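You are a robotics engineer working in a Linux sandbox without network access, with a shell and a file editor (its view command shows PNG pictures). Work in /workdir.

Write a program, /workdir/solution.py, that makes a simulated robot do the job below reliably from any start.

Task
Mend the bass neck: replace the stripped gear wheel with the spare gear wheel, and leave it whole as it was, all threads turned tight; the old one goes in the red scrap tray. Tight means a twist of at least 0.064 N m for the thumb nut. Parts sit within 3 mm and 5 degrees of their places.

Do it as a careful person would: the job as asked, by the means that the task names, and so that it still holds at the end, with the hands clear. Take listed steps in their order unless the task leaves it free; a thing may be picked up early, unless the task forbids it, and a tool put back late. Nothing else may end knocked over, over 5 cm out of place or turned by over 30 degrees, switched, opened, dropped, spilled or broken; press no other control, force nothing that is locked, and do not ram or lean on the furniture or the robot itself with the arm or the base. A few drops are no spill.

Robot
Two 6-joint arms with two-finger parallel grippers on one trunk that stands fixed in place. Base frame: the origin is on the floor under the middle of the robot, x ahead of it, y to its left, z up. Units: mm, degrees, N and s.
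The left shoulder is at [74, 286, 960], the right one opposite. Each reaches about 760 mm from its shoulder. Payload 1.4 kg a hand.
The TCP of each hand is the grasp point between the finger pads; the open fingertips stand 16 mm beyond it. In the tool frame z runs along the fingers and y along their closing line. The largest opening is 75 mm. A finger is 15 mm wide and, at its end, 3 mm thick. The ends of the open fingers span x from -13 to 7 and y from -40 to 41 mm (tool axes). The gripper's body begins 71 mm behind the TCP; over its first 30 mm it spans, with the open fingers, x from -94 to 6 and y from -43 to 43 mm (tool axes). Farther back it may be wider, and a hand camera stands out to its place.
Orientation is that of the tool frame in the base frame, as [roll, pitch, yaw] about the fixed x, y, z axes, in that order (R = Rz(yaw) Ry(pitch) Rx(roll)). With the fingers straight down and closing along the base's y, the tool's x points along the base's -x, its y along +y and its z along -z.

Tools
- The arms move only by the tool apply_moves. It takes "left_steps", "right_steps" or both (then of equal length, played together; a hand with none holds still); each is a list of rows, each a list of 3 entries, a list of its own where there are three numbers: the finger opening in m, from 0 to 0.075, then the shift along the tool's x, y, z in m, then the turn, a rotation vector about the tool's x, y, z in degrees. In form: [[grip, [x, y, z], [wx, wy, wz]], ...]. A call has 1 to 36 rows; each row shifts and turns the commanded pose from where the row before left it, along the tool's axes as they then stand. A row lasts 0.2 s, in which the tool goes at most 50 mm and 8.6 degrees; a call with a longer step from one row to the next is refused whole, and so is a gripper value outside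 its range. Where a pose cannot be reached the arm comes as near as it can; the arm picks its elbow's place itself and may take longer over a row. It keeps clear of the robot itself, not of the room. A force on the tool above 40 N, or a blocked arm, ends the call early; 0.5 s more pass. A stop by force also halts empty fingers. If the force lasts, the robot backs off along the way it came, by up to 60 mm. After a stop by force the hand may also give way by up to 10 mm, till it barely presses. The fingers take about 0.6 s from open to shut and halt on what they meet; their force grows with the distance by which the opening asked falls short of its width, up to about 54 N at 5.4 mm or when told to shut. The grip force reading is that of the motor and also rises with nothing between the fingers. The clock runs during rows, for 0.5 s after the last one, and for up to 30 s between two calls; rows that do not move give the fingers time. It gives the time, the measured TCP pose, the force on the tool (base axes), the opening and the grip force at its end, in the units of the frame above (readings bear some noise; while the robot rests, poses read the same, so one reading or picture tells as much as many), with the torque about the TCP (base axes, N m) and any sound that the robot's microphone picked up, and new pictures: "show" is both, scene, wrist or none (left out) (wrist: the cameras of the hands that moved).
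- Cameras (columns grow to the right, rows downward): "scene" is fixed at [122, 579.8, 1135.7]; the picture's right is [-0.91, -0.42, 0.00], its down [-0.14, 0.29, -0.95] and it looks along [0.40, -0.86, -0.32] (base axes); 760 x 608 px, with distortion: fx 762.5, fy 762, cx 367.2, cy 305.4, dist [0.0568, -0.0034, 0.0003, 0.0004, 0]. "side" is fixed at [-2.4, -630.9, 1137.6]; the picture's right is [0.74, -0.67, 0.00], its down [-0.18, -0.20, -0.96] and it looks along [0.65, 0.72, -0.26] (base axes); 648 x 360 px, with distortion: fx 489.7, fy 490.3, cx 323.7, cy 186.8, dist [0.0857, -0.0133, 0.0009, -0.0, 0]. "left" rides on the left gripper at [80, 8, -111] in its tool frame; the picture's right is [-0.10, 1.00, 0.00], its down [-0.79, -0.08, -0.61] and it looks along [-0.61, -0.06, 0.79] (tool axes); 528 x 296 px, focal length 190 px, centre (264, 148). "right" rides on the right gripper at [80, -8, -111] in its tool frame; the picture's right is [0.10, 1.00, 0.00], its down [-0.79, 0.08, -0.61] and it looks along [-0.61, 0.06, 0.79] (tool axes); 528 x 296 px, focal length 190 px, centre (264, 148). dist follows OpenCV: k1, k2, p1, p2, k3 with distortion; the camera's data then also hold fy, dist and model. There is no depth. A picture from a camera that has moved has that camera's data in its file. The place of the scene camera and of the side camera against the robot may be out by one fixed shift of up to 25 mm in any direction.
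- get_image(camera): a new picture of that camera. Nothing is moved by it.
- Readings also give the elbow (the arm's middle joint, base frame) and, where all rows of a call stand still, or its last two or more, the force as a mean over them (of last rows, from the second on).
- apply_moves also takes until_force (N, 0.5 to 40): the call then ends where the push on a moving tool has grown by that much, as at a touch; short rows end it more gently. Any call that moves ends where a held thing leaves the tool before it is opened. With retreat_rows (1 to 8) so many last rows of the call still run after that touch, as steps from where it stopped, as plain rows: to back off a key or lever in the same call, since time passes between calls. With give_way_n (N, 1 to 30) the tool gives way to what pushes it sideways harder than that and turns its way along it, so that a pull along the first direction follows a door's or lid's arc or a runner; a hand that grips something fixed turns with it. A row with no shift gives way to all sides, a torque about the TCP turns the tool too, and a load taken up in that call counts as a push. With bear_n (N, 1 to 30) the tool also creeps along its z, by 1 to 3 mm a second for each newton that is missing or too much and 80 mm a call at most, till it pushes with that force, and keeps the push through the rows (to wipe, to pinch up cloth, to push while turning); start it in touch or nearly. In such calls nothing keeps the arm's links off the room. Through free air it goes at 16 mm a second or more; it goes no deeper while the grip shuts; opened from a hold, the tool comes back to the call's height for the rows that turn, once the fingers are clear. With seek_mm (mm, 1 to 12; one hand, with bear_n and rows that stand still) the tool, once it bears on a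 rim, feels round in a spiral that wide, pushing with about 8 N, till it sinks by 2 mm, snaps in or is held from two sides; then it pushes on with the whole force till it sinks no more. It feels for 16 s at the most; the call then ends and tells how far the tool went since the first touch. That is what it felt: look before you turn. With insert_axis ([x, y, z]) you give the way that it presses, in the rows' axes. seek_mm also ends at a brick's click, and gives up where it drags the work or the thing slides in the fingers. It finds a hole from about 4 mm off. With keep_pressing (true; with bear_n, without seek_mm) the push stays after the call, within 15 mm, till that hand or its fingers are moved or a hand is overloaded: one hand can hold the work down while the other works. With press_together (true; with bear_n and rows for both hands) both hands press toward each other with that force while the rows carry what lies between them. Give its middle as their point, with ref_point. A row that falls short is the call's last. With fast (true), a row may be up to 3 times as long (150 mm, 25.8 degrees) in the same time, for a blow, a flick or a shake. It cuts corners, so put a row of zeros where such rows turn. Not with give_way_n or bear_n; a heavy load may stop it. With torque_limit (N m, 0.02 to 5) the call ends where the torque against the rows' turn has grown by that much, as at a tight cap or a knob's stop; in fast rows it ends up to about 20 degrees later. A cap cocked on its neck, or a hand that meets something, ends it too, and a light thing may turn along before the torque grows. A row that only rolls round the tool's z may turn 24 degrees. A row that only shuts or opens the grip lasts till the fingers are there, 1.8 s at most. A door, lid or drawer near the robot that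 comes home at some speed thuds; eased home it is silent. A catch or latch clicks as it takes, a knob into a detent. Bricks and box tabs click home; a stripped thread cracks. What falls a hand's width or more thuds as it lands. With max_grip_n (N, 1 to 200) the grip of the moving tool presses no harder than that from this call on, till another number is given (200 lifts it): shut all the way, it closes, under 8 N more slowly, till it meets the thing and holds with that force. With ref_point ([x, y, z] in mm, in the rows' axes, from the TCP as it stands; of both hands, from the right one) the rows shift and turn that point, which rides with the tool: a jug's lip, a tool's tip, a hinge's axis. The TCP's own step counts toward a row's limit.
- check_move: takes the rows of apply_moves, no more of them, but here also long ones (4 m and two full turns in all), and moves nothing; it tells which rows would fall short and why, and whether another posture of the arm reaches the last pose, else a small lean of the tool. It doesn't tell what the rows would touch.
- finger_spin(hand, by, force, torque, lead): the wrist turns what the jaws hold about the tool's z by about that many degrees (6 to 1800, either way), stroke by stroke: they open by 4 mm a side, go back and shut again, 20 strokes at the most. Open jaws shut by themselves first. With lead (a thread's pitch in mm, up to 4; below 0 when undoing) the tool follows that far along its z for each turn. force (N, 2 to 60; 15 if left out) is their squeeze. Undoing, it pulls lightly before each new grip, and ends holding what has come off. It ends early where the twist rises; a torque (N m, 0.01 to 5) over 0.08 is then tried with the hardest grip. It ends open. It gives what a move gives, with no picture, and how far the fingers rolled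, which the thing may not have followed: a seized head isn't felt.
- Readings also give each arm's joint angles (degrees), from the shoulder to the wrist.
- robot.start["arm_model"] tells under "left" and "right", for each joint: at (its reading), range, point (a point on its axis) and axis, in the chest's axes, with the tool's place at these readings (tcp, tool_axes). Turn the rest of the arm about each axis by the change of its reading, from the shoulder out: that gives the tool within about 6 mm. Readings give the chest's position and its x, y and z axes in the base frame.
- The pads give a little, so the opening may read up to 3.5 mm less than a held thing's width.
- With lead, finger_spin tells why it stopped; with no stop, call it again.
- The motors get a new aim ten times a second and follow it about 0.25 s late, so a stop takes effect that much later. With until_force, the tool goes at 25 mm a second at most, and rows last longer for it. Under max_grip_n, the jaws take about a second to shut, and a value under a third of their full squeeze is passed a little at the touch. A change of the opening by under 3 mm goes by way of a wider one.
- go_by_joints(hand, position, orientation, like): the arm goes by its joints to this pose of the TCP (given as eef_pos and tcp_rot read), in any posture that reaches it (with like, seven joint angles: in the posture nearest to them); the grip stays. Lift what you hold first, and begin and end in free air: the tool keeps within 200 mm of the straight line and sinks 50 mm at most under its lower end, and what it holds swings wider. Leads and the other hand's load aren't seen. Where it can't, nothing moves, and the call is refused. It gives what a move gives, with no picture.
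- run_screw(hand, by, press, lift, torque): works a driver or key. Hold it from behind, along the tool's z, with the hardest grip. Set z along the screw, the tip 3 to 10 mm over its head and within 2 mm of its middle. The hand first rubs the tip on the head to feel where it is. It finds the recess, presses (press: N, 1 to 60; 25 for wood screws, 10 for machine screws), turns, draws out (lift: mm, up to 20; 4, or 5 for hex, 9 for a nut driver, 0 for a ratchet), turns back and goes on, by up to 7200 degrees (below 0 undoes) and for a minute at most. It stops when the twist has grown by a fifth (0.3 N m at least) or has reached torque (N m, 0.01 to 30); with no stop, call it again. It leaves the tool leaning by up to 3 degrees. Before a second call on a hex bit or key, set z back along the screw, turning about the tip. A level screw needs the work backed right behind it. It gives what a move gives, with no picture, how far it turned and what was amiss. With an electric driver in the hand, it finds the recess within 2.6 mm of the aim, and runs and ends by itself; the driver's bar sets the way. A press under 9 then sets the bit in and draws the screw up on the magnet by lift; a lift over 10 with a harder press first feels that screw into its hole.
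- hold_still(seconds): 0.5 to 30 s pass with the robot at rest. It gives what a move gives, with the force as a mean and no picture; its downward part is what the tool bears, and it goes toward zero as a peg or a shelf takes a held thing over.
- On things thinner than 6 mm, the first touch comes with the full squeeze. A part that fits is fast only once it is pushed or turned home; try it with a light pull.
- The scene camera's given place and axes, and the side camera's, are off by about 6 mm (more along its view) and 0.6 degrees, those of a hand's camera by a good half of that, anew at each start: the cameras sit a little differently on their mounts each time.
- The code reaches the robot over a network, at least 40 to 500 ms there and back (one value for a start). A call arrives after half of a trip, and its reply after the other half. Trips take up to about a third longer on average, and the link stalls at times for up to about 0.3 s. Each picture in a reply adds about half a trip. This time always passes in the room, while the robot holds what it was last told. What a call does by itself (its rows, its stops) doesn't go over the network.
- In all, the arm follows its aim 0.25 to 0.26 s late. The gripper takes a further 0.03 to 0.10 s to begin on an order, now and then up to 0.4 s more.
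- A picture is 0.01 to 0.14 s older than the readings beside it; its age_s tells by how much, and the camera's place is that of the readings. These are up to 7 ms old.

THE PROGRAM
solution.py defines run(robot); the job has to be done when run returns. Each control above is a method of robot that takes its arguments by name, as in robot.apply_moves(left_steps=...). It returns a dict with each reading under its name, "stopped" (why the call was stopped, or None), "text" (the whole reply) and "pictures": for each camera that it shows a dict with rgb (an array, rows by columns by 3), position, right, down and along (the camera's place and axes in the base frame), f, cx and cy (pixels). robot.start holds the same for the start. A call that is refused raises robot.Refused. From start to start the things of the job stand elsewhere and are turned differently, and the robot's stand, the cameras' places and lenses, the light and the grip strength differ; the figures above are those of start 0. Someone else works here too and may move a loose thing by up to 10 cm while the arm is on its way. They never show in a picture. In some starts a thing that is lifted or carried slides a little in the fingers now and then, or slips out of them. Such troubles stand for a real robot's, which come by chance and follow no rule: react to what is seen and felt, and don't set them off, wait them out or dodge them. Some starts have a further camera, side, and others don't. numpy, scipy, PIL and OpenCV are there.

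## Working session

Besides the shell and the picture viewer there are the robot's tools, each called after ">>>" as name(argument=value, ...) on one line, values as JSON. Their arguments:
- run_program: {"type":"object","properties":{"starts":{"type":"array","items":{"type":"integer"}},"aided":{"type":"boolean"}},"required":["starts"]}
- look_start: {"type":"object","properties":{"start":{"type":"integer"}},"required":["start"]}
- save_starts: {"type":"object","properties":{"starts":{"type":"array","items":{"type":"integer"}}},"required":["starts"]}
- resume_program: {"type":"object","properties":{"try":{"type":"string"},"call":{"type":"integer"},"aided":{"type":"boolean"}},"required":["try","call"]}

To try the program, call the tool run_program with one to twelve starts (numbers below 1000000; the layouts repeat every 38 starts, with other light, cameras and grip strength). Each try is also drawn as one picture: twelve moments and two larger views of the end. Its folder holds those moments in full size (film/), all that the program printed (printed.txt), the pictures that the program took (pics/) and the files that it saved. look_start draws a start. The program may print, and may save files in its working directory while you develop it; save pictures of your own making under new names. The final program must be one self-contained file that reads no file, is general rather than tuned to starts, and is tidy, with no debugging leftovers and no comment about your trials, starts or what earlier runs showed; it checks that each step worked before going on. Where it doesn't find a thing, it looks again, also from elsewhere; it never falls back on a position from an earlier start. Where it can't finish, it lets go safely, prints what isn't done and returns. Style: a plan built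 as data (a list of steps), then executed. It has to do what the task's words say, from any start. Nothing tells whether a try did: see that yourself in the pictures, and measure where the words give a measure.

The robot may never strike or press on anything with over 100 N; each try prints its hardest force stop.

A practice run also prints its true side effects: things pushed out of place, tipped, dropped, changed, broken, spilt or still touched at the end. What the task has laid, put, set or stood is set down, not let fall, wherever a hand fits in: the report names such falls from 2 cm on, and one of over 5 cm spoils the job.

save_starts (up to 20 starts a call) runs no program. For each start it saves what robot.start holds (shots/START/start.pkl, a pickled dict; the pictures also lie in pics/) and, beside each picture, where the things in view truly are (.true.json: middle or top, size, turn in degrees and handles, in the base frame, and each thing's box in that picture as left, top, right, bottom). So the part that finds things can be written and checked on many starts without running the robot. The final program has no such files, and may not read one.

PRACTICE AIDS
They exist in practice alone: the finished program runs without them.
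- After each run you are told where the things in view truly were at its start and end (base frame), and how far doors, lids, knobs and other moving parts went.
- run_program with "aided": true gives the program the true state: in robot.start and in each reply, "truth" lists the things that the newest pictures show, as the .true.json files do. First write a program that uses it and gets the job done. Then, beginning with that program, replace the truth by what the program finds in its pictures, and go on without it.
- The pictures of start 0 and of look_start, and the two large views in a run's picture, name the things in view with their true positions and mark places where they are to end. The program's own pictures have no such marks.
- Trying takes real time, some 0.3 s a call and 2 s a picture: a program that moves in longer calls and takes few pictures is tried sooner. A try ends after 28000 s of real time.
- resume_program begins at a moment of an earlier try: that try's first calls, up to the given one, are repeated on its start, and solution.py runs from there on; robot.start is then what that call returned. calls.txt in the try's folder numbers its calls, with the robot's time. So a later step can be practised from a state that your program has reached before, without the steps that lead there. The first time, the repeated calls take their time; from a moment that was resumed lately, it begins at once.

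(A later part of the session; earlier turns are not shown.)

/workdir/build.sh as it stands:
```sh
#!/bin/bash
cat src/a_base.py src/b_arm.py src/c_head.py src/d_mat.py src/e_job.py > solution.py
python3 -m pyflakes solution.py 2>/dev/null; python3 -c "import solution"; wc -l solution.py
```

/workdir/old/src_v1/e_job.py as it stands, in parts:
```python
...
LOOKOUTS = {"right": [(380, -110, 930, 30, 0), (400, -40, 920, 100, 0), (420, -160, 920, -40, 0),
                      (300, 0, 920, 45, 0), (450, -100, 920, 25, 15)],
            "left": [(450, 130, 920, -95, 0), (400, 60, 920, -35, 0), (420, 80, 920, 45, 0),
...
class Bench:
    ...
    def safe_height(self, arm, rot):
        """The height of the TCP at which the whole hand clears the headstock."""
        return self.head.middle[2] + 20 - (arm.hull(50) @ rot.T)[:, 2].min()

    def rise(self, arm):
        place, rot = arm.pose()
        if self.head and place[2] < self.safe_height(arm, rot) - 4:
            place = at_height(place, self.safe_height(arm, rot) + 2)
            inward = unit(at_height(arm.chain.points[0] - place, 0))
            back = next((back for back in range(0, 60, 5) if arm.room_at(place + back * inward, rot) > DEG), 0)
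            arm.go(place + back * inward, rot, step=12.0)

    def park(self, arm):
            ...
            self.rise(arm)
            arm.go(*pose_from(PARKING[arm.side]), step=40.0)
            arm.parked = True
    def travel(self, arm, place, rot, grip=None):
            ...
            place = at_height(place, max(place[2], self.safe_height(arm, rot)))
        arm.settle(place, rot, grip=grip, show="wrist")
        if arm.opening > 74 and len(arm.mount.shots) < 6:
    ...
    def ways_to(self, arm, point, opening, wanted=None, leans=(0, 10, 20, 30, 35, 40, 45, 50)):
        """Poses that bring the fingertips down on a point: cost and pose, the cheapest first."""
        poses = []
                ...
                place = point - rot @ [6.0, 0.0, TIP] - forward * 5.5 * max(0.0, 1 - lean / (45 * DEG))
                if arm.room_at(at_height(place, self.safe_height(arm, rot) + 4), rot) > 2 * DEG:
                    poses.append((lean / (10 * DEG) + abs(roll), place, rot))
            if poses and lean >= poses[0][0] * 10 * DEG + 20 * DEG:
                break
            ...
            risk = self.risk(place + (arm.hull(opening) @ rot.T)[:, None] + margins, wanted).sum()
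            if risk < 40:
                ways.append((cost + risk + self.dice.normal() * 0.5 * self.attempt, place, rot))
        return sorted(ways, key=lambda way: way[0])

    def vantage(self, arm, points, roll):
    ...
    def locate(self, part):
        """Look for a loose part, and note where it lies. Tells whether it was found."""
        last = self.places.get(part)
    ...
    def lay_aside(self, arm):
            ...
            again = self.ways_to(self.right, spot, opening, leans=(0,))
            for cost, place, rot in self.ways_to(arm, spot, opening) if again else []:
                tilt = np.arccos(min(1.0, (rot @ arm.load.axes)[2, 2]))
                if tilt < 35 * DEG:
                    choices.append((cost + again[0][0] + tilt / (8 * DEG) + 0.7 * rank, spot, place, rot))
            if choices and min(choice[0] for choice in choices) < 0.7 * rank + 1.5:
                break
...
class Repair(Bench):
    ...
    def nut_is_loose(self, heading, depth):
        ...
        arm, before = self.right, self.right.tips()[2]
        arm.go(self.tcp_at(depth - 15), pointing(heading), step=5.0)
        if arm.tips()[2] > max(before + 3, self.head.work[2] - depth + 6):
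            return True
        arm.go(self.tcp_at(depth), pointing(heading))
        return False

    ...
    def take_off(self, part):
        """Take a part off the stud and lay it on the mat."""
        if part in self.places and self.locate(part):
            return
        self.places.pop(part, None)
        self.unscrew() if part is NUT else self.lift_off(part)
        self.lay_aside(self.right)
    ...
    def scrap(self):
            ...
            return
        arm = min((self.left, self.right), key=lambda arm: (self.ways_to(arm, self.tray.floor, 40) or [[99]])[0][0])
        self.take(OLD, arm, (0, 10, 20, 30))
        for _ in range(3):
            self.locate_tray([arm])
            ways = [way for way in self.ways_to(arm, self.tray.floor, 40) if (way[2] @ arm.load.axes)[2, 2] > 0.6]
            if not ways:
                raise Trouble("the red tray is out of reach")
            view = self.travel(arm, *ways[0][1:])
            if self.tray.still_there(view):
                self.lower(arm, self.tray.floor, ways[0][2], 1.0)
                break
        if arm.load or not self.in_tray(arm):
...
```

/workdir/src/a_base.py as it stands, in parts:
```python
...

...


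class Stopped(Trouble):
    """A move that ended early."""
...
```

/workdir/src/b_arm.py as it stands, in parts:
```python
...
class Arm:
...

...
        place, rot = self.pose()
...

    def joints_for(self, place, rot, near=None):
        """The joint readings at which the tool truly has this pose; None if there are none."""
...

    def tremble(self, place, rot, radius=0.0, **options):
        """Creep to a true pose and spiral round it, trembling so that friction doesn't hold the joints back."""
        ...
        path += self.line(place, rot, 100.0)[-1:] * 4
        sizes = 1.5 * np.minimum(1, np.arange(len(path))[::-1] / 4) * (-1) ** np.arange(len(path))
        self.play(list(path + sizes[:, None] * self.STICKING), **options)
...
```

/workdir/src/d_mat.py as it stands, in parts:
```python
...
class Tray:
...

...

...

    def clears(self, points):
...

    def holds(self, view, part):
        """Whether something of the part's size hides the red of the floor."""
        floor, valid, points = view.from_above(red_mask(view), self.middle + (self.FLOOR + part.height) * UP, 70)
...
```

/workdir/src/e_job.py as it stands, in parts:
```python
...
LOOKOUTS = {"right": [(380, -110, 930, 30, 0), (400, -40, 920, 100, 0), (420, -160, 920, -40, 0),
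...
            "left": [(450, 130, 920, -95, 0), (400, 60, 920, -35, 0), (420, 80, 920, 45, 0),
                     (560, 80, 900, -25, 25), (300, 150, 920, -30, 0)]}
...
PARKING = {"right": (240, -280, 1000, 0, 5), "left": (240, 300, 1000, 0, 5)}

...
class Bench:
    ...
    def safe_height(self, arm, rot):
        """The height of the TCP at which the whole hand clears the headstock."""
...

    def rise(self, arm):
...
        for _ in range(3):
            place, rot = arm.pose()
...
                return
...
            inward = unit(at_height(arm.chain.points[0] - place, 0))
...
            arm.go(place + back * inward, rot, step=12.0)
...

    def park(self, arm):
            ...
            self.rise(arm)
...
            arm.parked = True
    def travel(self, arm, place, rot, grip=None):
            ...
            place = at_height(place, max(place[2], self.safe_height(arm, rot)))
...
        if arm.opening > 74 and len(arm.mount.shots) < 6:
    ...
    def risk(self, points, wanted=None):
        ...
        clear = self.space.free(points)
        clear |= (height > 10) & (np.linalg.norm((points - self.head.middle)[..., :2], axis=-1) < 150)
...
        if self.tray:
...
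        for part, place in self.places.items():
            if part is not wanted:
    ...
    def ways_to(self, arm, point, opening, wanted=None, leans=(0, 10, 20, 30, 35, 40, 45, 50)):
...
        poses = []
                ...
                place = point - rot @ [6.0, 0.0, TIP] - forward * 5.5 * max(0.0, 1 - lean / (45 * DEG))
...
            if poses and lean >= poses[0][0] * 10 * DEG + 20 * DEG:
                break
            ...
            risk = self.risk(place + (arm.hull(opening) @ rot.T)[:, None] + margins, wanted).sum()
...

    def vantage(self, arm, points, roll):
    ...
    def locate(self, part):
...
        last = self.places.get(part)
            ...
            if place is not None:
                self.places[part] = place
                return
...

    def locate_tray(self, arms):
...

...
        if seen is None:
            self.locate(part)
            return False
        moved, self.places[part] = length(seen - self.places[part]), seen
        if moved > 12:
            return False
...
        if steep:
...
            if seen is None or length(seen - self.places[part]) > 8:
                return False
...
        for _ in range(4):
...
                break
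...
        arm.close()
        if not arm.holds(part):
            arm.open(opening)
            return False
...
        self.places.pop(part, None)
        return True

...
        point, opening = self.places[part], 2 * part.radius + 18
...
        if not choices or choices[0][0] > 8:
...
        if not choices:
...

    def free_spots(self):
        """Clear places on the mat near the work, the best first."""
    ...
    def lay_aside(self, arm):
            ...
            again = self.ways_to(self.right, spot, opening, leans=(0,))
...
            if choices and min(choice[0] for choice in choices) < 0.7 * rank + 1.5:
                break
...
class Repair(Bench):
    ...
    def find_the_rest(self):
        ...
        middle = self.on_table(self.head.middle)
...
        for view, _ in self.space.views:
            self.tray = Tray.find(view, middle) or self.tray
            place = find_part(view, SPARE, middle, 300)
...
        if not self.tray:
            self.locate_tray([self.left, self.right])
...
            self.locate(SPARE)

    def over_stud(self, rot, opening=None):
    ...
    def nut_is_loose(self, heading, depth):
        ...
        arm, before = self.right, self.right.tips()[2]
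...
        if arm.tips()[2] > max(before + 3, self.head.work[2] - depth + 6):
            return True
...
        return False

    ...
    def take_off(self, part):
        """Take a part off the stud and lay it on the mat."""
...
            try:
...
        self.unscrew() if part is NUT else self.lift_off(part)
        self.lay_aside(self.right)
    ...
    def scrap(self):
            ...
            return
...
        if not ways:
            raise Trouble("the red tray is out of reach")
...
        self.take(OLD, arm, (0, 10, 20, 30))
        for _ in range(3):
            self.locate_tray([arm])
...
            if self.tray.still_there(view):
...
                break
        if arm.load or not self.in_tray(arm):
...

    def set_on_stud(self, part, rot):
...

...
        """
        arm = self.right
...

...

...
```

```bash
cd /workdir; python3 - <<'EOF'
p='src/b_arm.py'; s=open(p).read()
def rep(a,b):
    global s
    assert s.count(a)==1,(s.count(a),a); s=s.replace(a,b)
rep("radius=0.0, size=1.3, **options","radius=0.0, **options")
rep("sizes = size * np.minimum","sizes = 1.5 * np.minimum")
rep('''    def joints_for(self''','''    def lowest(self):
        """The true height of the hand's lowest point."""
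        place, rot = self.pose()
        return place[2] + (self.hull(self.opening) @ rot[2]).min()

    def joints_for(self''')
open(p,'w').write(s)

p='src/e_job.py'; s=open(p).read()
rep('''                      (300, 0, 920, 45, 0), (450, -100, 920, 25, 15)],''','''                      (300, 0, 920, 45, 0), (450, -100, 920, 25, 15), (330, -280, 920, -20, 0)],''')
rep('''PARKING = {''','''Way = namedtuple("Way", "cost risk arm place rot")
PARKING = {''')
rep('''        return self.head.middle[2] + 20 - (arm.hull(50) @ rot.T)[:, 2].min()

    def rise(self, arm):
        place, rot = arm.pose()
        if self.head and place[2] < self.safe_height(arm, rot) - 4:
            place = at_height(place, self.safe_height(arm, rot) + 2)
            inward = unit(at_height(arm.chain.points[0] - place, 0))
            back = next((back for back in range(0, 60, 5) if arm.room_at(place + back * inward, rot) > DEG), 0)
            arm.go(place + back * inward, rot, step=12.0)
''','''        return self.head.middle[2] + 24 - (arm.hull(50) @ rot[2]).min()

    def rise(self, arm):
        """Go straight up until the hand truly is higher than the headstock."""
        for _ in range(3):
            place, rot = arm.pose()
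            if not self.head or place[2] > self.safe_height(arm, rot) - 6:
                return
            place = at_height(place, self.safe_height(arm, rot) + 5)
            inward = unit(at_height(arm.chain.points[0] - place, 0))
            back = next((back for back in range(0, 60, 5) if arm.room_at(place + back * inward, rot) > 3 * DEG), 0)
            arm.go(place + back * inward, rot, step=12.0)
            if arm.pose()[0][2] < place[2] - 11:
                arm.aim = arm.joints
        raise Trouble(f"the {arm.side} hand doesn't get clear of the work")
''')
rep("arm.go(*pose_from(PARKING[arm.side]), step=40.0)","arm.go(*pose_from(PARKING[arm.side]), step=40.0, arch=25.0)")
rep('''        arm.settle(place, rot, grip=grip, show="wrist")''','''        arm.settle(place, rot, grip=grip, arch=25.0, show="wrist")''')
rep('''        clear |= (height > 10) & (np.linalg.norm((points - self.head.middle)[..., :2], axis=-1) < 150)
        if self.tray:
            clear |= self.tray.clears(points)
''','''        clear |= (height > 10) & (np.linalg.norm((points - self.head.middle)[..., :2], axis=-1) < 150)
        clear |= (height > 35) & (np.linalg.norm(points[..., :2], axis=-1) < 520)
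        if self.tray:
            clear = np.where(self.tray.covers(points), self.tray.clears(points), clear)
''')
rep('''        """Poses that bring the fingertips down on a point: cost and pose, the cheapest first."""''','''        """Ways to bring the fingertips down on a point, the cheapest first."""''')
rep('''                if arm.room_at(at_height(place, self.safe_height(arm, rot) + 4), rot) > 2 * DEG:
                    poses.append((lean / (10 * DEG) + abs(roll), place, rot))
''','''                room = arm.room_at(at_height(place, self.safe_height(arm, rot)), rot)
                if room > 2 * DEG:
                    poses.append((lean / (10 * DEG) + abs(roll) + max(0.0, 3 - room / (5 * DEG)), place, rot))
''')
rep('''            if risk < 40:
                ways.append((cost + risk + self.dice.normal() * 0.5 * self.attempt, place, rot))
        return sorted(ways, key=lambda way: way[0])
''','''            ways.append(Way(cost + risk + self.dice.normal() * 0.5 * self.attempt, risk, arm, place, rot))
        return sorted(ways, key=lambda way: way.cost)
''')
a=s.index("    def pick(self"); b=s.index("    def free_spots")
s=s[:a]+'''    def pick(self, part, way):
        """Pick a part off the mat, with the fingertips down at the mat. Tells whether that worked."""
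        arm, rot, offset, opening = way.arm, way.rot, way.place - self.places[part], 2 * part.radius + 18
        seen = find_part(self.travel(arm, way.place, rot, opening), part, self.places[part], 140)
        if seen is None:
            self.locate(part)
            return False
        moved, self.places[part] = length(seen - self.places[part]), seen
        if moved > 12:
            return False
        arm.settle(seen + offset + 25 * UP, rot, step=15.0, show="wrist")
        steep = unit(arm.view().place - seen)[2] > 0.6
        if steep:
            seen = find_part(arm.view(), part, seen, 20)
            if seen is None or length(seen - self.places[part]) > 8:
                return False
        goal = seen + offset - 7 * UP
        for _ in range(4):
            arm.tremble(goal, rot, show="wrist")
            seen = find_part(arm.view(), part, at_height(seen, arm.lowest()), 20) if steep else None
            miss = np.zeros(3) if seen is None else at_height(seen + offset - arm.pose()[0], 0)
            if length(miss) < 2:
                break
            goal = goal + miss
        arm.close()
        if not arm.holds(part):
            arm.open(opening)
            return False
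        arm.load = Load(part, at_height(self.places.pop(part) if seen is None else seen, arm.lowest()), arm.pose())
        self.places.pop(part, None)
        return True

    def best_way(self, part, arm, leans):
        """The best way to a loose part: with this hand and these leans, or else with any; and whether it is the former."""
        point, opening = self.places[part], 2 * part.radius + 18
        choices = [(way.cost, way, True) for way in self.ways_to(arm, point, opening, part, leans)[:1]]
        if not choices or choices[0][0] > 8:
            choices += [(way.cost + 6, way, False)
                        for helper in (self.right, self.left) for way in self.ways_to(helper, point, opening, part)[:1]]
        if not choices:
            raise Trouble(f"no hand reaches the {part.name}")
        return min(choices, key=lambda choice: choice[0])[1:]

    def look_round(self, part, arm, leans):
        """Look at a part from more sides, until there is a clear way to it."""
        place = self.places[part]
        for view in self.views_of(place + 50 * circle(12), self.nearest_first(place)[:1]):
            seen = find_part(view, part, place, 140) if length(view.place - place) < 300 else None
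            self.places[part] = self.places[part] if seen is None else seen
            if self.best_way(part, arm, leans)[0].risk < 4:
                return

    def take(self, part, arm, leans):
        """Get a loose part into this hand; where it can't reach, any hand first brings the part nearer."""
        looked = None
        for _ in range(7):
            if part not in self.places:
                self.locate(part)
            way, direct = self.best_way(part, arm, leans)
            if way.risk > 4 and (looked is None or length(looked - self.places[part]) > 20):
                self.look_round(part, arm, leans)
                looked, (way, direct) = self.places[part], self.best_way(part, arm, leans)
            if way.risk > MOST_RISK:
                raise Trouble(f"no hand can get at the {part.name}")
            if self.pick(part, way):
                if direct:
                    return
                self.lay_aside(way.arm)
        raise Trouble(f"the {part.name} could not be picked up")

'''+s[b:]
rep('''        """Look for a loose part, and note where it lies. Tells whether it was found."""''','''        """Look for a loose part, and note where it lies."""''')
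rep('''                self.places[part] = place
                return True
        return False
''','''                self.places[part] = place
                return
        raise Lost(f"the {part.name} is nowhere to be seen")
''')
rep('''            for cost, place, rot in self.ways_to(arm, spot, opening) if again else []:
                tilt = np.arccos(min(1.0, (rot @ arm.load.axes)[2, 2]))
                if tilt < 35 * DEG:
                    choices.append((cost + again[0][0] + tilt / (8 * DEG) + 0.7 * rank, spot, place, rot))
''','''            for way in self.ways_to(arm, spot, opening) if again else []:
                tilt = np.arccos(min(1.0, (way.rot @ arm.load.axes)[2, 2]))
                if tilt < 35 * DEG and way.risk < MOST_RISK:
                    choices.append((way.cost + again[0].cost + tilt / (8 * DEG) + 0.7 * rank, spot, way.place, way.rot))
''')
rep('''        for view, _ in self.space.views:
            self.tray = Tray.find(view, middle) or self.tray
            place = find_part(view, SPARE, middle, 300)
            if place is not None:
                self.places[SPARE] = place
        if not self.tray:
            self.locate_tray([self.left, self.right])
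        if SPARE not in self.places and not self.locate(SPARE):
            raise Trouble("the spare gear wheel is nowhere to be seen")
''','''        nearest = np.inf
        for view, _ in self.space.views:
            self.tray = Tray.find(view, middle) or self.tray
            place = find_part(view, SPARE, middle, 300)
            if place is not None and length(view.place - place) < nearest:
                nearest, self.places[SPARE] = length(view.place - place), place
        if not self.tray:
            self.locate_tray([self.left, self.right])
        if SPARE not in self.places:
            self.locate(SPARE)
''')
rep('''        if part in self.places and self.locate(part):
            return
        self.places.pop(part, None)
''','''        if part in self.places:
            try:
                return self.locate(part)
            except Lost:
                del self.places[part]
''')
rep('''        arm = min((self.left, self.right), key=lambda arm: (self.ways_to(arm, self.tray.floor, 40) or [[99]])[0][0])
        self.take(OLD, arm, (0, 10, 20, 30))
''','''        ways = self.ways_to(self.left, self.tray.floor, 40) + self.ways_to(self.right, self.tray.floor, 40)
        if not ways:
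            raise Trouble("the red tray is out of reach")
        arm = min(ways, key=lambda way: way.cost).arm
        self.take(OLD, arm, (0, 10, 20, 30))
''')
rep('''            ways = [way for way in self.ways_to(arm, self.tray.floor, 40) if (way[2] @ arm.load.axes)[2, 2] > 0.6]
            if not ways:
                raise Trouble("the red tray is out of reach")
            view = self.travel(arm, *ways[0][1:])
            if self.tray.still_there(view):
                self.lower(arm, self.tray.floor, ways[0][2], 1.0)
''','''            ways = [way for way in self.ways_to(arm, self.tray.floor, 40) if (way.rot @ arm.load.axes)[2, 2] > 0.6]
            if not ways or ways[0].risk > MOST_RISK:
                raise Trouble("the red tray is out of this hand's reach")
            view = self.travel(arm, ways[0].place, ways[0].rot)
            if self.tray.still_there(view):
                self.lower(arm, self.tray.floor, ways[0].rot, 2.0)
''')
a=s.index("    def set_on_stud"); b=s.index("    def put_on")
s=s[:a]+'''    def set_on_stud(self, part, rot):
        """Set the load on the stud's end and feel for its hole, with a light push.

        Gives the TCP's place with the load on the stud's end, and whether it has sunk deeper.
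        """
        arm = self.right
        level = self.head.work - UP - rot @ arm.load.bottom
        self.reach(arm, level + 9 * UP, rot, np.array([1.2, 1.2, 3.0]))
        goal = level - 6 * UP
        for radius in (0.0, 0.0, 0.0) if part is NUT else (0.0, 1.5, 2.5, 2.5, 3.5, 3.5):
            arm.tremble(goal, rot, radius, show="wrist")
            self.head.sight(arm)
            miss = level - arm.pose()[0]
            if miss[2] > 3 or (part is NUT and length(miss[:2]) < 1.2):
                break
            goal = goal + 0.8 * at_height(miss, 0)
        return level, miss[2] > 3

    def slide_on(self, part):
        arm, rot = self.right, self.grip_axes(part)
        self.over_stud(rot)
        for _ in range(2):
            level, sunk = self.set_on_stud(part, rot)
            if sunk:
                seated = at_height(arm.pose()[0], level[2] + 1 - part.seat)
                arm.tremble(seated - 4 * UP, rot)
                if arm.pose()[0][2] < seated[2] + 3:
                    arm.open(2 * part.radius + 14)
                    return
            arm.go(level + 16 * UP, rot, step=4.0)
        raise Trouble(f"the {part.name} doesn't go onto the stud")

    def start_thread(self):
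        arm, (first, last) = self.right, self.stroke_ends()
        self.over_stud(pointing(last))
        for _ in range(3):
            level, _ = self.set_on_stud(NUT, pointing(last))
            depth = self.head.work[2] + TIP - level[2]
            arm.swing(self.tcp_at(depth + 6), (last, first), round_point=arm.load.bottom)
            if not self.nut_is_loose(first, depth):
                arm.open(34)
                self.strokes = max(self.strokes - 1, 10)
                return
            arm.swing(self.tcp_at(-15), (first, last))
        raise Trouble("the thumb nut doesn't take the thread")

'''+s[b:]
rep('''        arm.go(self.tcp_at(depth - 15), pointing(heading), step=5.0)
        if arm.tips()[2] > max(before + 3, self.head.work[2] - depth + 6):
            return True
        arm.go(self.tcp_at(depth), pointing(heading))
''','''        arm.go(at_height(arm.pose(arm.aim)[0], self.tcp_at(depth - 15)[2]), pointing(heading), step=5.0)
        if arm.tips()[2] > max(before + 3, self.head.work[2] - depth + 6):
            return True
        arm.go(at_height(arm.pose(arm.aim)[0], self.tcp_at(depth)[2]), pointing(heading))
''')
rep('''Way = namedtuple''','''MOST_RISK = 40          # so many points of the hand's hull, at most, may pass through unseen space
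Way = namedtuple''')
open(p,'w').write(s)

p='src/a_base.py'; s=open(p).read()
rep('''class Stopped(Trouble):''','''class Lost(Trouble):
    """A part that can't be found."""


class Stopped(Trouble):''')
open(p,'w').write(s)

p='src/d_mat.py'; s=open(p).read()
rep('''    def clears(self, points):
        """Which points are in or over the tray without touching its walls."""
        local = (points - self.middle) @ self.axes
        beyond = (np.abs(local[..., :2]) - self.HALF).max(-1)
        return (beyond < -self.WALL) | ((beyond < 15) & (local[..., 2] > self.HEIGHT + 3))
''','''    def beyond(self, points):
        """How far points lie outside the tray, seen from above."""
        return (np.abs(((points - self.middle) @ self.axes)[..., :2]) - self.HALF).max(-1)

    def covers(self, points):
        return self.beyond(points) < np.where(points[..., 2] > self.middle[2] + self.HEIGHT + 3, 15, 3)

    def clears(self, points):
        """Which of the points in or over the tray don't touch its walls."""
        return (self.beyond(points) < -self.WALL) | (points[..., 2] > self.middle[2] + self.HEIGHT + 3)
''')
open(p,'w').write(s)
EOF
cat > t18.py <<'EOF'
# events: where the job's things were, whenever they change place or tilt
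from dev import *
import sys
for run in sys.argv[1:]:
    L=readlog(run); T={}
    for l in open(f'runs/{run}/trace.txt'):
        if l[0]=='#': T[int(l.split()[0][1:])]='>'.join(l.split()[3].split('>')[1:4])
    print(run); last={}; fixed=None
    for n,e in enumerate(L):
        if not e[2].get('pictures'): continue
        tr=e[2].get('truth',[]); brass=[np.array(t['centre']) for t in tr if t['name']=='brass gear wheel']
        if fixed is None or len(brass)==3: fixed=brass
        for t in tr:
            c=np.array(t.get('centre',t.get('top'))); nm=t['name']
            if nm in('thumb nut','nylon thrust washer') and any(np.linalg.norm((c-f)[:2])<9 and c[2]>805 for f in fixed): continue
            if nm not in('thumb nut','nylon thrust washer','spare gear wheel','stripped gear wheel','red scrap tray'): continue
            tilt=t.get('tilt',0); held=c[2]>(826 if np.hypot(c[0]-420,c[1]+78)<40 else 765)
            o=last.get(nm)
            if o is not None and (np.linalg.norm(o[0]-c)>6 and not(held and o[2]) or abs(tilt-o[1])>4): print('  #%d %s: %s %s tilt %s'%(n,T.get(n,''),nm[-12:],c.astype(int),tilt))
            if o is None or np.linalg.norm(o[0]-c)>6 or abs(tilt-o[1])>4: last[nm]=(c,tilt,held)
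EOF
./build.sh; cp stub.py solution.py; python3 t18.py 019_start17
```

```text
1467 solution.py
019_start17
  #108 lay_aside>travel>settle: thumb nut [347  30 841] tilt 1
  #113 : thumb nut [347  27 744] tilt 0
  #122 lay_aside>travel>settle: hrust washer [302 -17 841] tilt 0
  #127 : hrust washer [304 -18 742] tilt 0
  #138 lay_aside>travel>settle: d gear wheel [285  38 840] tilt 1
  #143 : d gear wheel [289  36 744] tilt 0
  #151 locate_tray>views_of>travel: d gear wheel [526  70 872] tilt 30
  #152 lay_aside>travel>settle: d gear wheel [295  55 840] tilt 0
  #157 : d gear wheel [298  55 744] tilt 0
  #167 locate_tray>views_of>travel: d gear wheel [549 144 874] tilt 5
  #168 travel>settle>go: d gear wheel [606 133 843] tilt 24
  #173 : d gear wheel [606 133 748] tilt 0
  #181 take>lay_aside>travel: e gear wheel [291  61 846] tilt 1
  #187 take>pick>travel: e gear wheel [297  58 744] tilt 0
  #192 go: e gear wheel [295  57 781] tilt 1
  #200 take>pick>travel: e gear wheel [290  37 744] tilt 0
  #205 go: e gear wheel [290  37 783] tilt 1
  #215 over_stud>travel>settle: e gear wheel [404 -61 805] tilt 0
  #223 go: hrust washer [303 -18 783] tilt 0
  #227 slide_on>set_on_stud>reach: hrust washer [404 -62 826] tilt 0
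  #238 over_stud>travel>settle: hrust washer [404 -60 812] tilt 0
  #246 go: thumb nut [347  27 782] tilt 0
  #272 grip_nut>reach>settle: thumb nut [404 -61 822] tilt 0
```

>>> run_program(starts=[71,57,38,40,42,43,44,45], aided=true)

```text
start 71: the program ran to its end; ended at 1168 s after 322 calls; force stops 0; side effects: none; picture: runs/022_start71/film.png
truly, at the start (base frame, mm): brass gear wheel middle [458.0, -114.0, 805.0], turned 135.0 degrees; nylon thrust washer middle [458.0, -114.0, 812.0], turned 135.0 degrees; brass gear wheel middle [496.0, -76.0, 805.0], turned 135.0 degrees; nylon thrust washer middle [496.0, -76.0, 812.0], turned 135.0 degrees; spare gear wheel middle [429.0, -220.0, 744.0], turned -138.0 degrees; nylon thrust washer middle [404.0, -61.0, 812.0], turned 135.0 degrees; brass gear wheel middle [443.0, -23.0, 805.0], turned 135.0 degrees; nylon thrust washer middle [443.0, -23.0, 812.0], turned 135.0 degrees; thumb nut middle [458.0, -114.0, 818.0], turned 135.0 degrees; thumb nut middle [496.0, -76.0, 818.0], turned 135.0 degrees; thumb nut middle [404.0, -61.0, 818.0], turned 135.0 degrees; thumb nut middle [443.0, -23.0, 818.0], turned 135.0 degrees; stripped gear wheel middle [404.0, -61.0, 805.0], turned 135.0 degrees; red scrap tray top [610.0, 139.0, 744.0], turned -13.0 degrees; red pole magnet middle [339.0, 144.0, 752.0], turned -45.0 degrees; blue pole magnet middle [371.0, 113.0, 752.0], turned -45.0 degrees
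truly, at the end (base frame, mm): brass gear wheel middle [456.0, -117.0, 805.0], turned 135.0 degrees; nylon thrust washer middle [456.0, -117.0, 812.0], turned 135.0 degrees; brass gear wheel middle [494.0, -79.0, 805.0], turned 135.0 degrees; nylon thrust washer middle [494.0, -79.0, 812.0], turned 136.0 degrees; spare gear wheel middle [402.0, -64.0, 805.0], turned 136.0 degrees; nylon thrust washer middle [402.0, -64.0, 812.0], turned 134.0 degrees; brass gear wheel middle [440.0, -26.0, 805.0], turned 135.0 degrees; nylon thrust washer middle [439.0, -26.0, 812.0], turned 135.0 degrees; thumb nut middle [456.0, -117.0, 818.0], turned 135.0 degrees; thumb nut middle [494.0, -79.0, 818.0], turned 135.0 degrees; thumb nut middle [402.0, -64.0, 818.0], turned -178.0 degrees; thumb nut middle [440.0, -25.0, 818.0], turned 135.0 degrees; stripped gear wheel middle [620.0, 137.0, 748.0], turned -93.0 degrees; red scrap tray top [610.0, 139.0, 744.0], turned -13.0 degrees; cream pickup cover middle [216.0, 194.0, 748.0], turned -45.0 degrees; blue pole magnet middle [369.0, 174.0, 752.0], turned -45.0 degrees
#209 trying to put on the washer: the washer sits badly in the fingers
#316 the thumb nut bears a twist of 0.20 N m

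start 57: the program ran to its end; ended at 1010 s after 295 calls; force stops 0; side effects: none; picture: runs/022_start57/film.png
truly, at the start (base frame, mm): brass gear wheel middle [458.0, -114.0, 805.0], turned 135.0 degrees; nylon thrust washer middle [458.0, -114.0, 812.0], turned 135.0 degrees; brass gear wheel middle [496.0, -76.0, 805.0], turned 135.0 degrees; nylon thrust washer middle [496.0, -76.0, 812.0], turned 135.0 degrees; spare gear wheel middle [631.0, -46.0, 744.0], turned -49.0 degrees; nylon thrust washer middle [404.0, -61.0, 812.0], turned 135.0 degrees; brass gear wheel middle [443.0, -23.0, 805.0], turned 135.0 degrees; nylon thrust washer middle [443.0, -23.0, 812.0], turned 135.0 degrees; thumb nut middle [458.0, -114.0, 818.0], turned 135.0 degrees; thumb nut middle [496.0, -76.0, 818.0], turned 135.0 degrees; thumb nut middle [404.0, -61.0, 818.0], turned 135.0 degrees; thumb nut middle [443.0, -23.0, 818.0], turned 135.0 degrees; stripped gear wheel middle [404.0, -61.0, 805.0], turned 135.0 degrees; red scrap tray top [670.0, 79.0, 744.0], turned -41.0 degrees; red pole magnet middle [339.0, 144.0, 752.0], turned -45.0 degrees; blue pole magnet middle [371.0, 113.0, 752.0], turned -45.0 degrees
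truly, at the end (base frame, mm): brass gear wheel middle [456.0, -117.0, 805.0], turned 135.0 degrees; nylon thrust washer middle [456.0, -117.0, 812.0], turned 136.0 degrees; brass gear wheel middle [494.0, -79.0, 805.0], turned 135.0 degrees; nylon thrust washer middle [494.0, -78.0, 812.0], turned 135.0 degrees; spare gear wheel middle [402.0, -63.0, 805.0], turned 174.0 degrees; nylon thrust washer middle [402.0, -63.0, 812.0], turned 135.0 degrees; brass gear wheel middle [440.0, -25.0, 805.0], turned 135.0 degrees; nylon thrust washer middle [440.0, -25.0, 812.0], turned 135.0 degrees; thumb nut middle [456.0, -117.0, 818.0], turned 135.0 degrees; thumb nut middle [494.0, -79.0, 818.0], turned 135.0 degrees; thumb nut middle [402.0, -64.0, 818.0], turned 160.0 degrees; thumb nut middle [440.0, -25.0, 818.0], turned 135.0 degrees; stripped gear wheel middle [685.0, 74.0, 748.0], turned -117.0 degrees; red scrap tray top [670.0, 79.0, 744.0], turned -41.0 degrees; red pickup coil middle [223.0, 378.0, 748.0], turned 45.0 degrees; cream pickup cover middle [216.0, 194.0, 748.0], turned -45.0 degrees
#289 the thumb nut bears a twist of 0.25 N m

start 38: the program ran to its end; ended at 946 s after 277 calls; force stops 0; side effects: none; picture: runs/022_start38/film.png
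truly, at the start (base frame, mm): brass gear wheel middle [458.0, -114.0, 805.0], turned 135.0 degrees; nylon thrust washer middle [458.0, -114.0, 812.0], turned 135.0 degrees; brass gear wheel middle [496.0, -76.0, 805.0], turned 135.0 degrees; nylon thrust washer middle [496.0, -76.0, 812.0], turned 135.0 degrees; spare gear wheel middle [309.0, 65.0, 744.0], turned -153.0 degrees; nylon thrust washer middle [404.0, -61.0, 812.0], turned 135.0 degrees; brass gear wheel middle [443.0, -23.0, 805.0], turned 135.0 degrees; nylon thrust washer middle [443.0, -23.0, 812.0], turned 135.0 degrees; thumb nut middle [458.0, -114.0, 818.0], turned 135.0 degrees; thumb nut middle [496.0, -76.0, 818.0], turned 135.0 degrees; thumb nut middle [404.0, -61.0, 818.0], turned 135.0 degrees; thumb nut middle [443.0, -23.0, 818.0], turned 135.0 degrees; stripped gear wheel middle [404.0, -61.0, 805.0], turned 135.0 degrees; red scrap tray top [530.0, 123.0, 744.0], turned -56.0 degrees; red pole magnet middle [339.0, 144.0, 752.0], turned -45.0 degrees; blue pole magnet middle [371.0, 113.0, 752.0], turned -45.0 degrees
truly, at the end (base frame, mm): brass gear wheel middle [457.0, -116.0, 805.0], turned 135.0 degrees; nylon thrust washer middle [457.0, -116.0, 812.0], turned 135.0 degrees; brass gear wheel middle [495.0, -77.0, 805.0], turned 135.0 degrees; nylon thrust washer middle [496.0, -77.0, 812.0], turned 136.0 degrees; spare gear wheel middle [403.0, -62.0, 805.0], turned 107.0 degrees; nylon thrust washer middle [403.0, -62.0, 812.0], turned 127.0 degrees; brass gear wheel middle [441.0, -24.0, 805.0], turned 135.0 degrees; nylon thrust washer middle [442.0, -23.0, 812.0], turned 135.0 degrees; thumb nut middle [457.0, -115.0, 818.0], turned 135.0 degrees; thumb nut middle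 [495.0, -77.0, 818.0], turned 135.0 degrees; thumb nut middle [403.0, -62.0, 818.0], turned 162.0 degrees; thumb nut middle [442.0, -24.0, 818.0], turned 135.0 degrees; stripped gear wheel middle [530.0, 127.0, 748.0], turned -112.0 degrees; red scrap tray top [530.0, 123.0, 744.0], turned -56.0 degrees; cream pickup cover middle [216.0, 194.0, 748.0], turned -45.0 degrees; black pickup cover middle [124.0, 286.0, 748.0], turned -45.0 degrees
#271 the thumb nut bears a twist of 0.42 N m

start 40: the program ran to its end; ended at 963 s after 276 calls; force stops 0; side effects: none; picture: runs/022_start40/film.png
truly, at the start (base frame, mm): brass gear wheel middle [458.0, -114.0, 805.0], turned 135.0 degrees; nylon thrust washer middle [458.0, -114.0, 812.0], turned 135.0 degrees; brass gear wheel middle [496.0, -76.0, 805.0], turned 135.0 degrees; nylon thrust washer middle [496.0, -76.0, 812.0], turned 135.0 degrees; spare gear wheel middle [293.0, 79.0, 744.0], turned 23.0 degrees; nylon thrust washer middle [404.0, -61.0, 812.0], turned 135.0 degrees; brass gear wheel middle [443.0, -23.0, 805.0], turned 135.0 degrees; nylon thrust washer middle [443.0, -23.0, 812.0], turned 135.0 degrees; thumb nut middle [458.0, -114.0, 818.0], turned 135.0 degrees; thumb nut middle [496.0, -76.0, 818.0], turned 135.0 degrees; thumb nut middle [404.0, -61.0, 818.0], turned 135.0 degrees; thumb nut middle [443.0, -23.0, 818.0], turned 135.0 degrees; stripped gear wheel middle [404.0, -61.0, 805.0], turned 135.0 degrees; red scrap tray top [636.0, 94.0, 744.0], turned -24.0 degrees; red pole magnet middle [339.0, 144.0, 752.0], turned -45.0 degrees; blue pole magnet middle [371.0, 113.0, 752.0], turned -45.0 degrees
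truly, at the end (base frame, mm): brass gear wheel middle [457.0, -116.0, 805.0], turned 135.0 degrees; nylon thrust washer middle [457.0, -116.0, 812.0], turned 135.0 degrees; brass gear wheel middle [495.0, -78.0, 805.0], turned 135.0 degrees; nylon thrust washer middle [495.0, -77.0, 812.0], turned 135.0 degrees; spare gear wheel middle [403.0, -62.0, 805.0], turned -68.0 degrees; nylon thrust washer middle [403.0, -62.0, 812.0], turned 135.0 degrees; brass gear wheel middle [441.0, -24.0, 805.0], turned 135.0 degrees; nylon thrust washer middle [441.0, -24.0, 812.0], turned 135.0 degrees; thumb nut middle [457.0, -116.0, 818.0], turned 135.0 degrees; thumb nut middle [495.0, -77.0, 818.0], turned 135.0 degrees; thumb nut middle [403.0, -62.0, 818.0], turned 72.0 degrees; thumb nut middle [441.0, -24.0, 818.0], turned 135.0 degrees; stripped gear wheel middle [644.0, 91.0, 748.0], turned -104.0 degrees; red scrap tray top [636.0, 94.0, 744.0], turned -24.0 degrees; red pickup coil middle [223.0, 378.0, 748.0], turned 45.0 degrees; cream pickup cover middle [216.0, 194.0, 748.0], turned -45.0 degrees
#270 the thumb nut bears a twist of 0.33 N m

start 42: the program ran to its end; ended at 1036 s after 271 calls; force stops 0; side effects: none; picture: runs/022_start42/film.png
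truly, at the start (base frame, mm): brass gear wheel middle [458.0, -115.0, 805.0], turned 135.0 degrees; nylon thrust washer middle [458.0, -115.0, 812.0], turned 135.0 degrees; brass gear wheel middle [496.0, -76.0, 805.0], turned 135.0 degrees; nylon thrust washer middle [496.0, -76.0, 812.0], turned 135.0 degrees; spare gear wheel middle [284.0, 18.0, 744.0], turned 176.0 degrees; nylon thrust washer middle [404.0, -61.0, 812.0], turned 135.0 degrees; brass gear wheel middle [443.0, -23.0, 805.0], turned 135.0 degrees; nylon thrust washer middle [443.0, -23.0, 812.0], turned 135.0 degrees; thumb nut middle [458.0, -115.0, 818.0], turned 135.0 degrees; thumb nut middle [496.0, -76.0, 818.0], turned 135.0 degrees; thumb nut middle [404.0, -61.0, 818.0], turned 135.0 degrees; thumb nut middle [443.0, -23.0, 818.0], turned 135.0 degrees; stripped gear wheel middle [404.0, -61.0, 805.0], turned 135.0 degrees; red scrap tray top [549.0, 122.0, 744.0], turned -15.0 degrees; red pole magnet middle [339.0, 144.0, 752.0], turned -45.0 degrees; blue pole magnet middle [371.0, 113.0, 752.0], turned -45.0 degrees
truly, at the end (base frame, mm): brass gear wheel middle [457.0, -116.0, 805.0], turned 135.0 degrees; nylon thrust washer middle [457.0, -116.0, 812.0], turned 135.0 degrees; brass gear wheel middle [495.0, -78.0, 805.0], turned 135.0 degrees; nylon thrust washer middle [495.0, -78.0, 812.0], turned 135.0 degrees; spare gear wheel middle [403.0, -63.0, 805.0], turned 81.0 degrees; nylon thrust washer middle [403.0, -63.0, 812.0], turned -100.0 degrees; brass gear wheel middle [441.0, -24.0, 805.0], turned 135.0 degrees; nylon thrust washer middle [441.0, -24.0, 812.0], turned 135.0 degrees; thumb nut middle [457.0, -116.0, 818.0], turned 135.0 degrees; thumb nut middle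 [495.0, -78.0, 818.0], turned 135.0 degrees; thumb nut middle [403.0, -63.0, 818.0], turned 160.0 degrees; thumb nut middle [441.0, -24.0, 818.0], turned 135.0 degrees; stripped gear wheel middle [552.0, 121.0, 748.0], turned -145.0 degrees; red scrap tray top [549.0, 122.0, 744.0], turned -15.0 degrees; red pickup coil middle [223.0, 378.0, 748.0], turned 45.0 degrees; cream pickup cover middle [216.0, 194.0, 748.0], turned -45.0 degrees
#265 the thumb nut bears a twist of 0.27 N m

start 43: the program ran to its end; ended at 29 s after 7 calls; force stops 0; side effects: none; picture: runs/022_start43/film.png
truly, at the start (base frame, mm): brass gear wheel middle [494.0, -150.0, 805.0], turned 135.0 degrees; nylon thrust washer middle [494.0, -150.0, 812.0], turned 135.0 degrees; brass gear wheel middle [532.0, -112.0, 805.0], turned 135.0 degrees; nylon thrust washer middle [532.0, -112.0, 812.0], turned 135.0 degrees; spare gear wheel middle [311.0, -3.0, 744.0], turned -9.0 degrees; nylon thrust washer middle [440.0, -96.0, 812.0], turned 135.0 degrees; brass gear wheel middle [478.0, -58.0, 805.0], turned 135.0 degrees; nylon thrust washer middle [478.0, -58.0, 812.0], turned 135.0 degrees; thumb nut middle [494.0, -150.0, 818.0], turned 135.0 degrees; thumb nut middle [532.0, -112.0, 818.0], turned 135.0 degrees; thumb nut middle [440.0, -96.0, 818.0], turned 135.0 degrees; thumb nut middle [478.0, -58.0, 818.0], turned 135.0 degrees; stripped gear wheel middle [440.0, -96.0, 805.0], turned 135.0 degrees; red scrap tray top [682.0, 24.0, 744.0], turned -64.0 degrees; cream pickup cover middle [251.0, 159.0, 748.0], turned -45.0 degrees; red pole magnet middle [375.0, 109.0, 752.0], turned -45.0 degrees
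truly, at the end (base frame, mm): brass gear wheel middle [494.0, -150.0, 805.0], turned 135.0 degrees; nylon thrust washer middle [494.0, -150.0, 812.0], turned 135.0 degrees; brass gear wheel middle [532.0, -112.0, 805.0], turned 135.0 degrees; nylon thrust washer middle [532.0, -112.0, 812.0], turned 135.0 degrees; spare gear wheel middle [311.0, -3.0, 744.0], turned -9.0 degrees; nylon thrust washer middle [440.0, -96.0, 812.0], turned 135.0 degrees; brass gear wheel middle [478.0, -58.0, 805.0], turned 135.0 degrees; nylon thrust washer middle [478.0, -58.0, 812.0], turned 135.0 degrees; thumb nut middle [494.0, -150.0, 818.0], turned 135.0 degrees; thumb nut middle [532.0, -112.0, 818.0], turned 135.0 degrees; thumb nut middle [440.0, -96.0, 818.0], turned 135.0 degrees; thumb nut middle [478.0, -58.0, 818.0], turned 135.0 degrees; stripped gear wheel middle [440.0, -96.0, 805.0], turned 135.0 degrees; red scrap tray top [682.0, 24.0, 744.0], turned -64.0 degrees; red pickup coil middle [258.0, 343.0, 748.0], turned 45.0 degrees; black pickup cover middle [159.0, 251.0, 748.0], turned -45.0 degrees
#2 trying to find the tuner with the stripped gear wheel: the right arm can't reach [400.00 -40.00 920.00]
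#3 trying to find the tuner with the stripped gear wheel: the right arm can't reach [400.00 -40.00 920.00]
#4 trying to find the tuner with the stripped gear wheel: the right arm can't reach [400.00 -40.00 920.00]
#5 trying to find the tuner with the stripped gear wheel: the right arm can't reach [400.00 -40.00 920.00]
#6 trying to find the tuner with the stripped gear wheel: the right arm can't reach [400.00 -40.00 920.00]
#6 NOT DONE: find the tuner with the stripped gear wheel; find the spare gear wheel and the red tray; take off the thumb nut; take off the washer; take off the stripped gear wheel; lay the stripped gear wheel in the red tray; put on the spare gear wheel; put on the washer; start the thumb nut; tighten the thumb nut; inspect the tuner

start 44: the program ran to its end; ended at 923 s after 263 calls; force stops 0; side effects: none; picture: runs/022_start44/film.png
truly, at the start (base frame, mm): brass gear wheel middle [458.0, -114.0, 805.0], turned 135.0 degrees; nylon thrust washer middle [458.0, -114.0, 812.0], turned 135.0 degrees; brass gear wheel middle [496.0, -76.0, 805.0], turned 135.0 degrees; nylon thrust washer middle [496.0, -76.0, 812.0], turned 135.0 degrees; spare gear wheel middle [313.0, 2.0, 744.0], turned 28.0 degrees; nylon thrust washer middle [404.0, -61.0, 812.0], turned 135.0 degrees; brass gear wheel middle [443.0, -23.0, 805.0], turned 135.0 degrees; nylon thrust washer middle [443.0, -23.0, 812.0], turned 135.0 degrees; thumb nut middle [458.0, -114.0, 818.0], turned 135.0 degrees; thumb nut middle [496.0, -76.0, 818.0], turned 135.0 degrees; thumb nut middle [404.0, -61.0, 818.0], turned 135.0 degrees; thumb nut middle [443.0, -23.0, 818.0], turned 135.0 degrees; stripped gear wheel middle [404.0, -61.0, 805.0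], turned 135.0 degrees; red scrap tray top [576.0, 109.0, 744.0], turned -14.0 degrees; red pole magnet middle [339.0, 144.0, 752.0], turned -45.0 degrees; blue pole magnet middle [371.0, 113.0, 752.0], turned -45.0 degrees
truly, at the end (base frame, mm): brass gear wheel middle [457.0, -115.0, 805.0], turned 135.0 degrees; nylon thrust washer middle [457.0, -115.0, 812.0], turned 135.0 degrees; brass gear wheel middle [495.0, -77.0, 805.0], turned 135.0 degrees; nylon thrust washer middle [495.0, -77.0, 812.0], turned 135.0 degrees; spare gear wheel middle [404.0, -62.0, 805.0], turned -67.0 degrees; nylon thrust washer middle [404.0, -62.0, 812.0], turned 116.0 degrees; brass gear wheel middle [442.0, -24.0, 805.0], turned 135.0 degrees; nylon thrust washer middle [442.0, -24.0, 812.0], turned 135.0 degrees; thumb nut middle [457.0, -116.0, 818.0], turned 135.0 degrees; thumb nut middle [495.0, -77.0, 818.0], turned 135.0 degrees; thumb nut middle [403.0, -62.0, 818.0], turned 64.0 degrees; thumb nut middle [442.0, -24.0, 818.0], turned 135.0 degrees; stripped gear wheel middle [579.0, 105.0, 748.0], turned -94.0 degrees; red scrap tray top [576.0, 109.0, 744.0], turned -14.0 degrees; red pickup coil middle [223.0, 378.0, 748.0], turned 45.0 degrees; cream pickup cover middle [216.0, 194.0, 748.0], turned -45.0 degrees
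#257 the thumb nut bears a twist of 0.27 N m

start 45: the program ran to its end; ended at 669 s after 181 calls; force stops 0; side effects: none; picture: runs/022_start45/film.png
truly, at the start (base frame, mm): brass gear wheel middle [494.0, -150.0, 805.0], turned 135.0 degrees; nylon thrust washer middle [494.0, -150.0, 812.0], turned 135.0 degrees; brass gear wheel middle [532.0, -112.0, 805.0], turned 135.0 degrees; nylon thrust washer middle [532.0, -112.0, 812.0], turned 135.0 degrees; spare gear wheel middle [316.0, -33.0, 744.0], turned 42.0 degrees; nylon thrust washer middle [440.0, -96.0, 812.0], turned 135.0 degrees; brass gear wheel middle [478.0, -58.0, 805.0], turned 135.0 degrees; nylon thrust washer middle [478.0, -58.0, 812.0], turned 135.0 degrees; thumb nut middle [494.0, -150.0, 818.0], turned 135.0 degrees; thumb nut middle [532.0, -112.0, 818.0], turned 135.0 degrees; thumb nut middle [440.0, -96.0, 818.0], turned 135.0 degrees; thumb nut middle [478.0, -58.0, 818.0], turned 135.0 degrees; stripped gear wheel middle [440.0, -96.0, 805.0], turned 135.0 degrees; red scrap tray top [714.0, 70.0, 744.0], turned -75.0 degrees; cream pickup cover middle [251.0, 159.0, 748.0], turned -45.0 degrees; red pole magnet middle [375.0, 109.0, 752.0], turned -45.0 degrees
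truly, at the end (base frame, mm): brass gear wheel middle [493.0, -150.0, 805.0], turned 135.0 degrees; nylon thrust washer middle [493.0, -150.0, 812.0], turned 135.0 degrees; brass gear wheel middle [532.0, -112.0, 805.0], turned 135.0 degrees; nylon thrust washer middle [532.0, -112.0, 812.0], turned 135.0 degrees; spare gear wheel middle [316.0, -33.0, 744.0], turned 42.0 degrees; nylon thrust washer middle [336.0, 30.0, 742.0], turned 88.0 degrees; brass gear wheel middle [478.0, -58.0, 805.0], turned 135.0 degrees; nylon thrust washer middle [478.0, -58.0, 812.0], turned 135.0 degrees; thumb nut middle [494.0, -150.0, 818.0], turned 135.0 degrees; thumb nut middle [532.0, -112.0, 818.0], turned 135.0 degrees; thumb nut middle [382.0, -4.0, 744.0], turned 31.0 degrees; thumb nut middle [478.0, -58.0, 818.0], turned 135.0 degrees; stripped gear wheel middle [282.0, 18.0, 744.0], turned -126.0 degrees; red scrap tray top [714.0, 70.0, 744.0], turned -75.0 degrees; black pickup cover middle [159.0, 251.0, 748.0], turned -45.0 degrees; red pickup coil middle [258.0, 343.0, 748.0], turned 45.0 degrees
#134 trying to take off the stripped gear wheel: the stripped gear wheel has left the fingers
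#174 trying to lay the stripped gear wheel in the red tray: the red tray is out of reach
#177 trying to lay the stripped gear wheel in the red tray: the red tray is out of reach
#178 trying to lay the stripped gear wheel in the red tray: the red tray is out of reach
#179 trying to lay the stripped gear wheel in the red tray: the red tray is out of reach
#180 trying to lay the stripped gear wheel in the red tray: the red tray is out of reach
#180 NOT DONE: lay the stripped gear wheel in the red tray; put on the spare gear wheel; put on the washer; start the thumb nut; tighten the thumb nut; inspect the tuner
```

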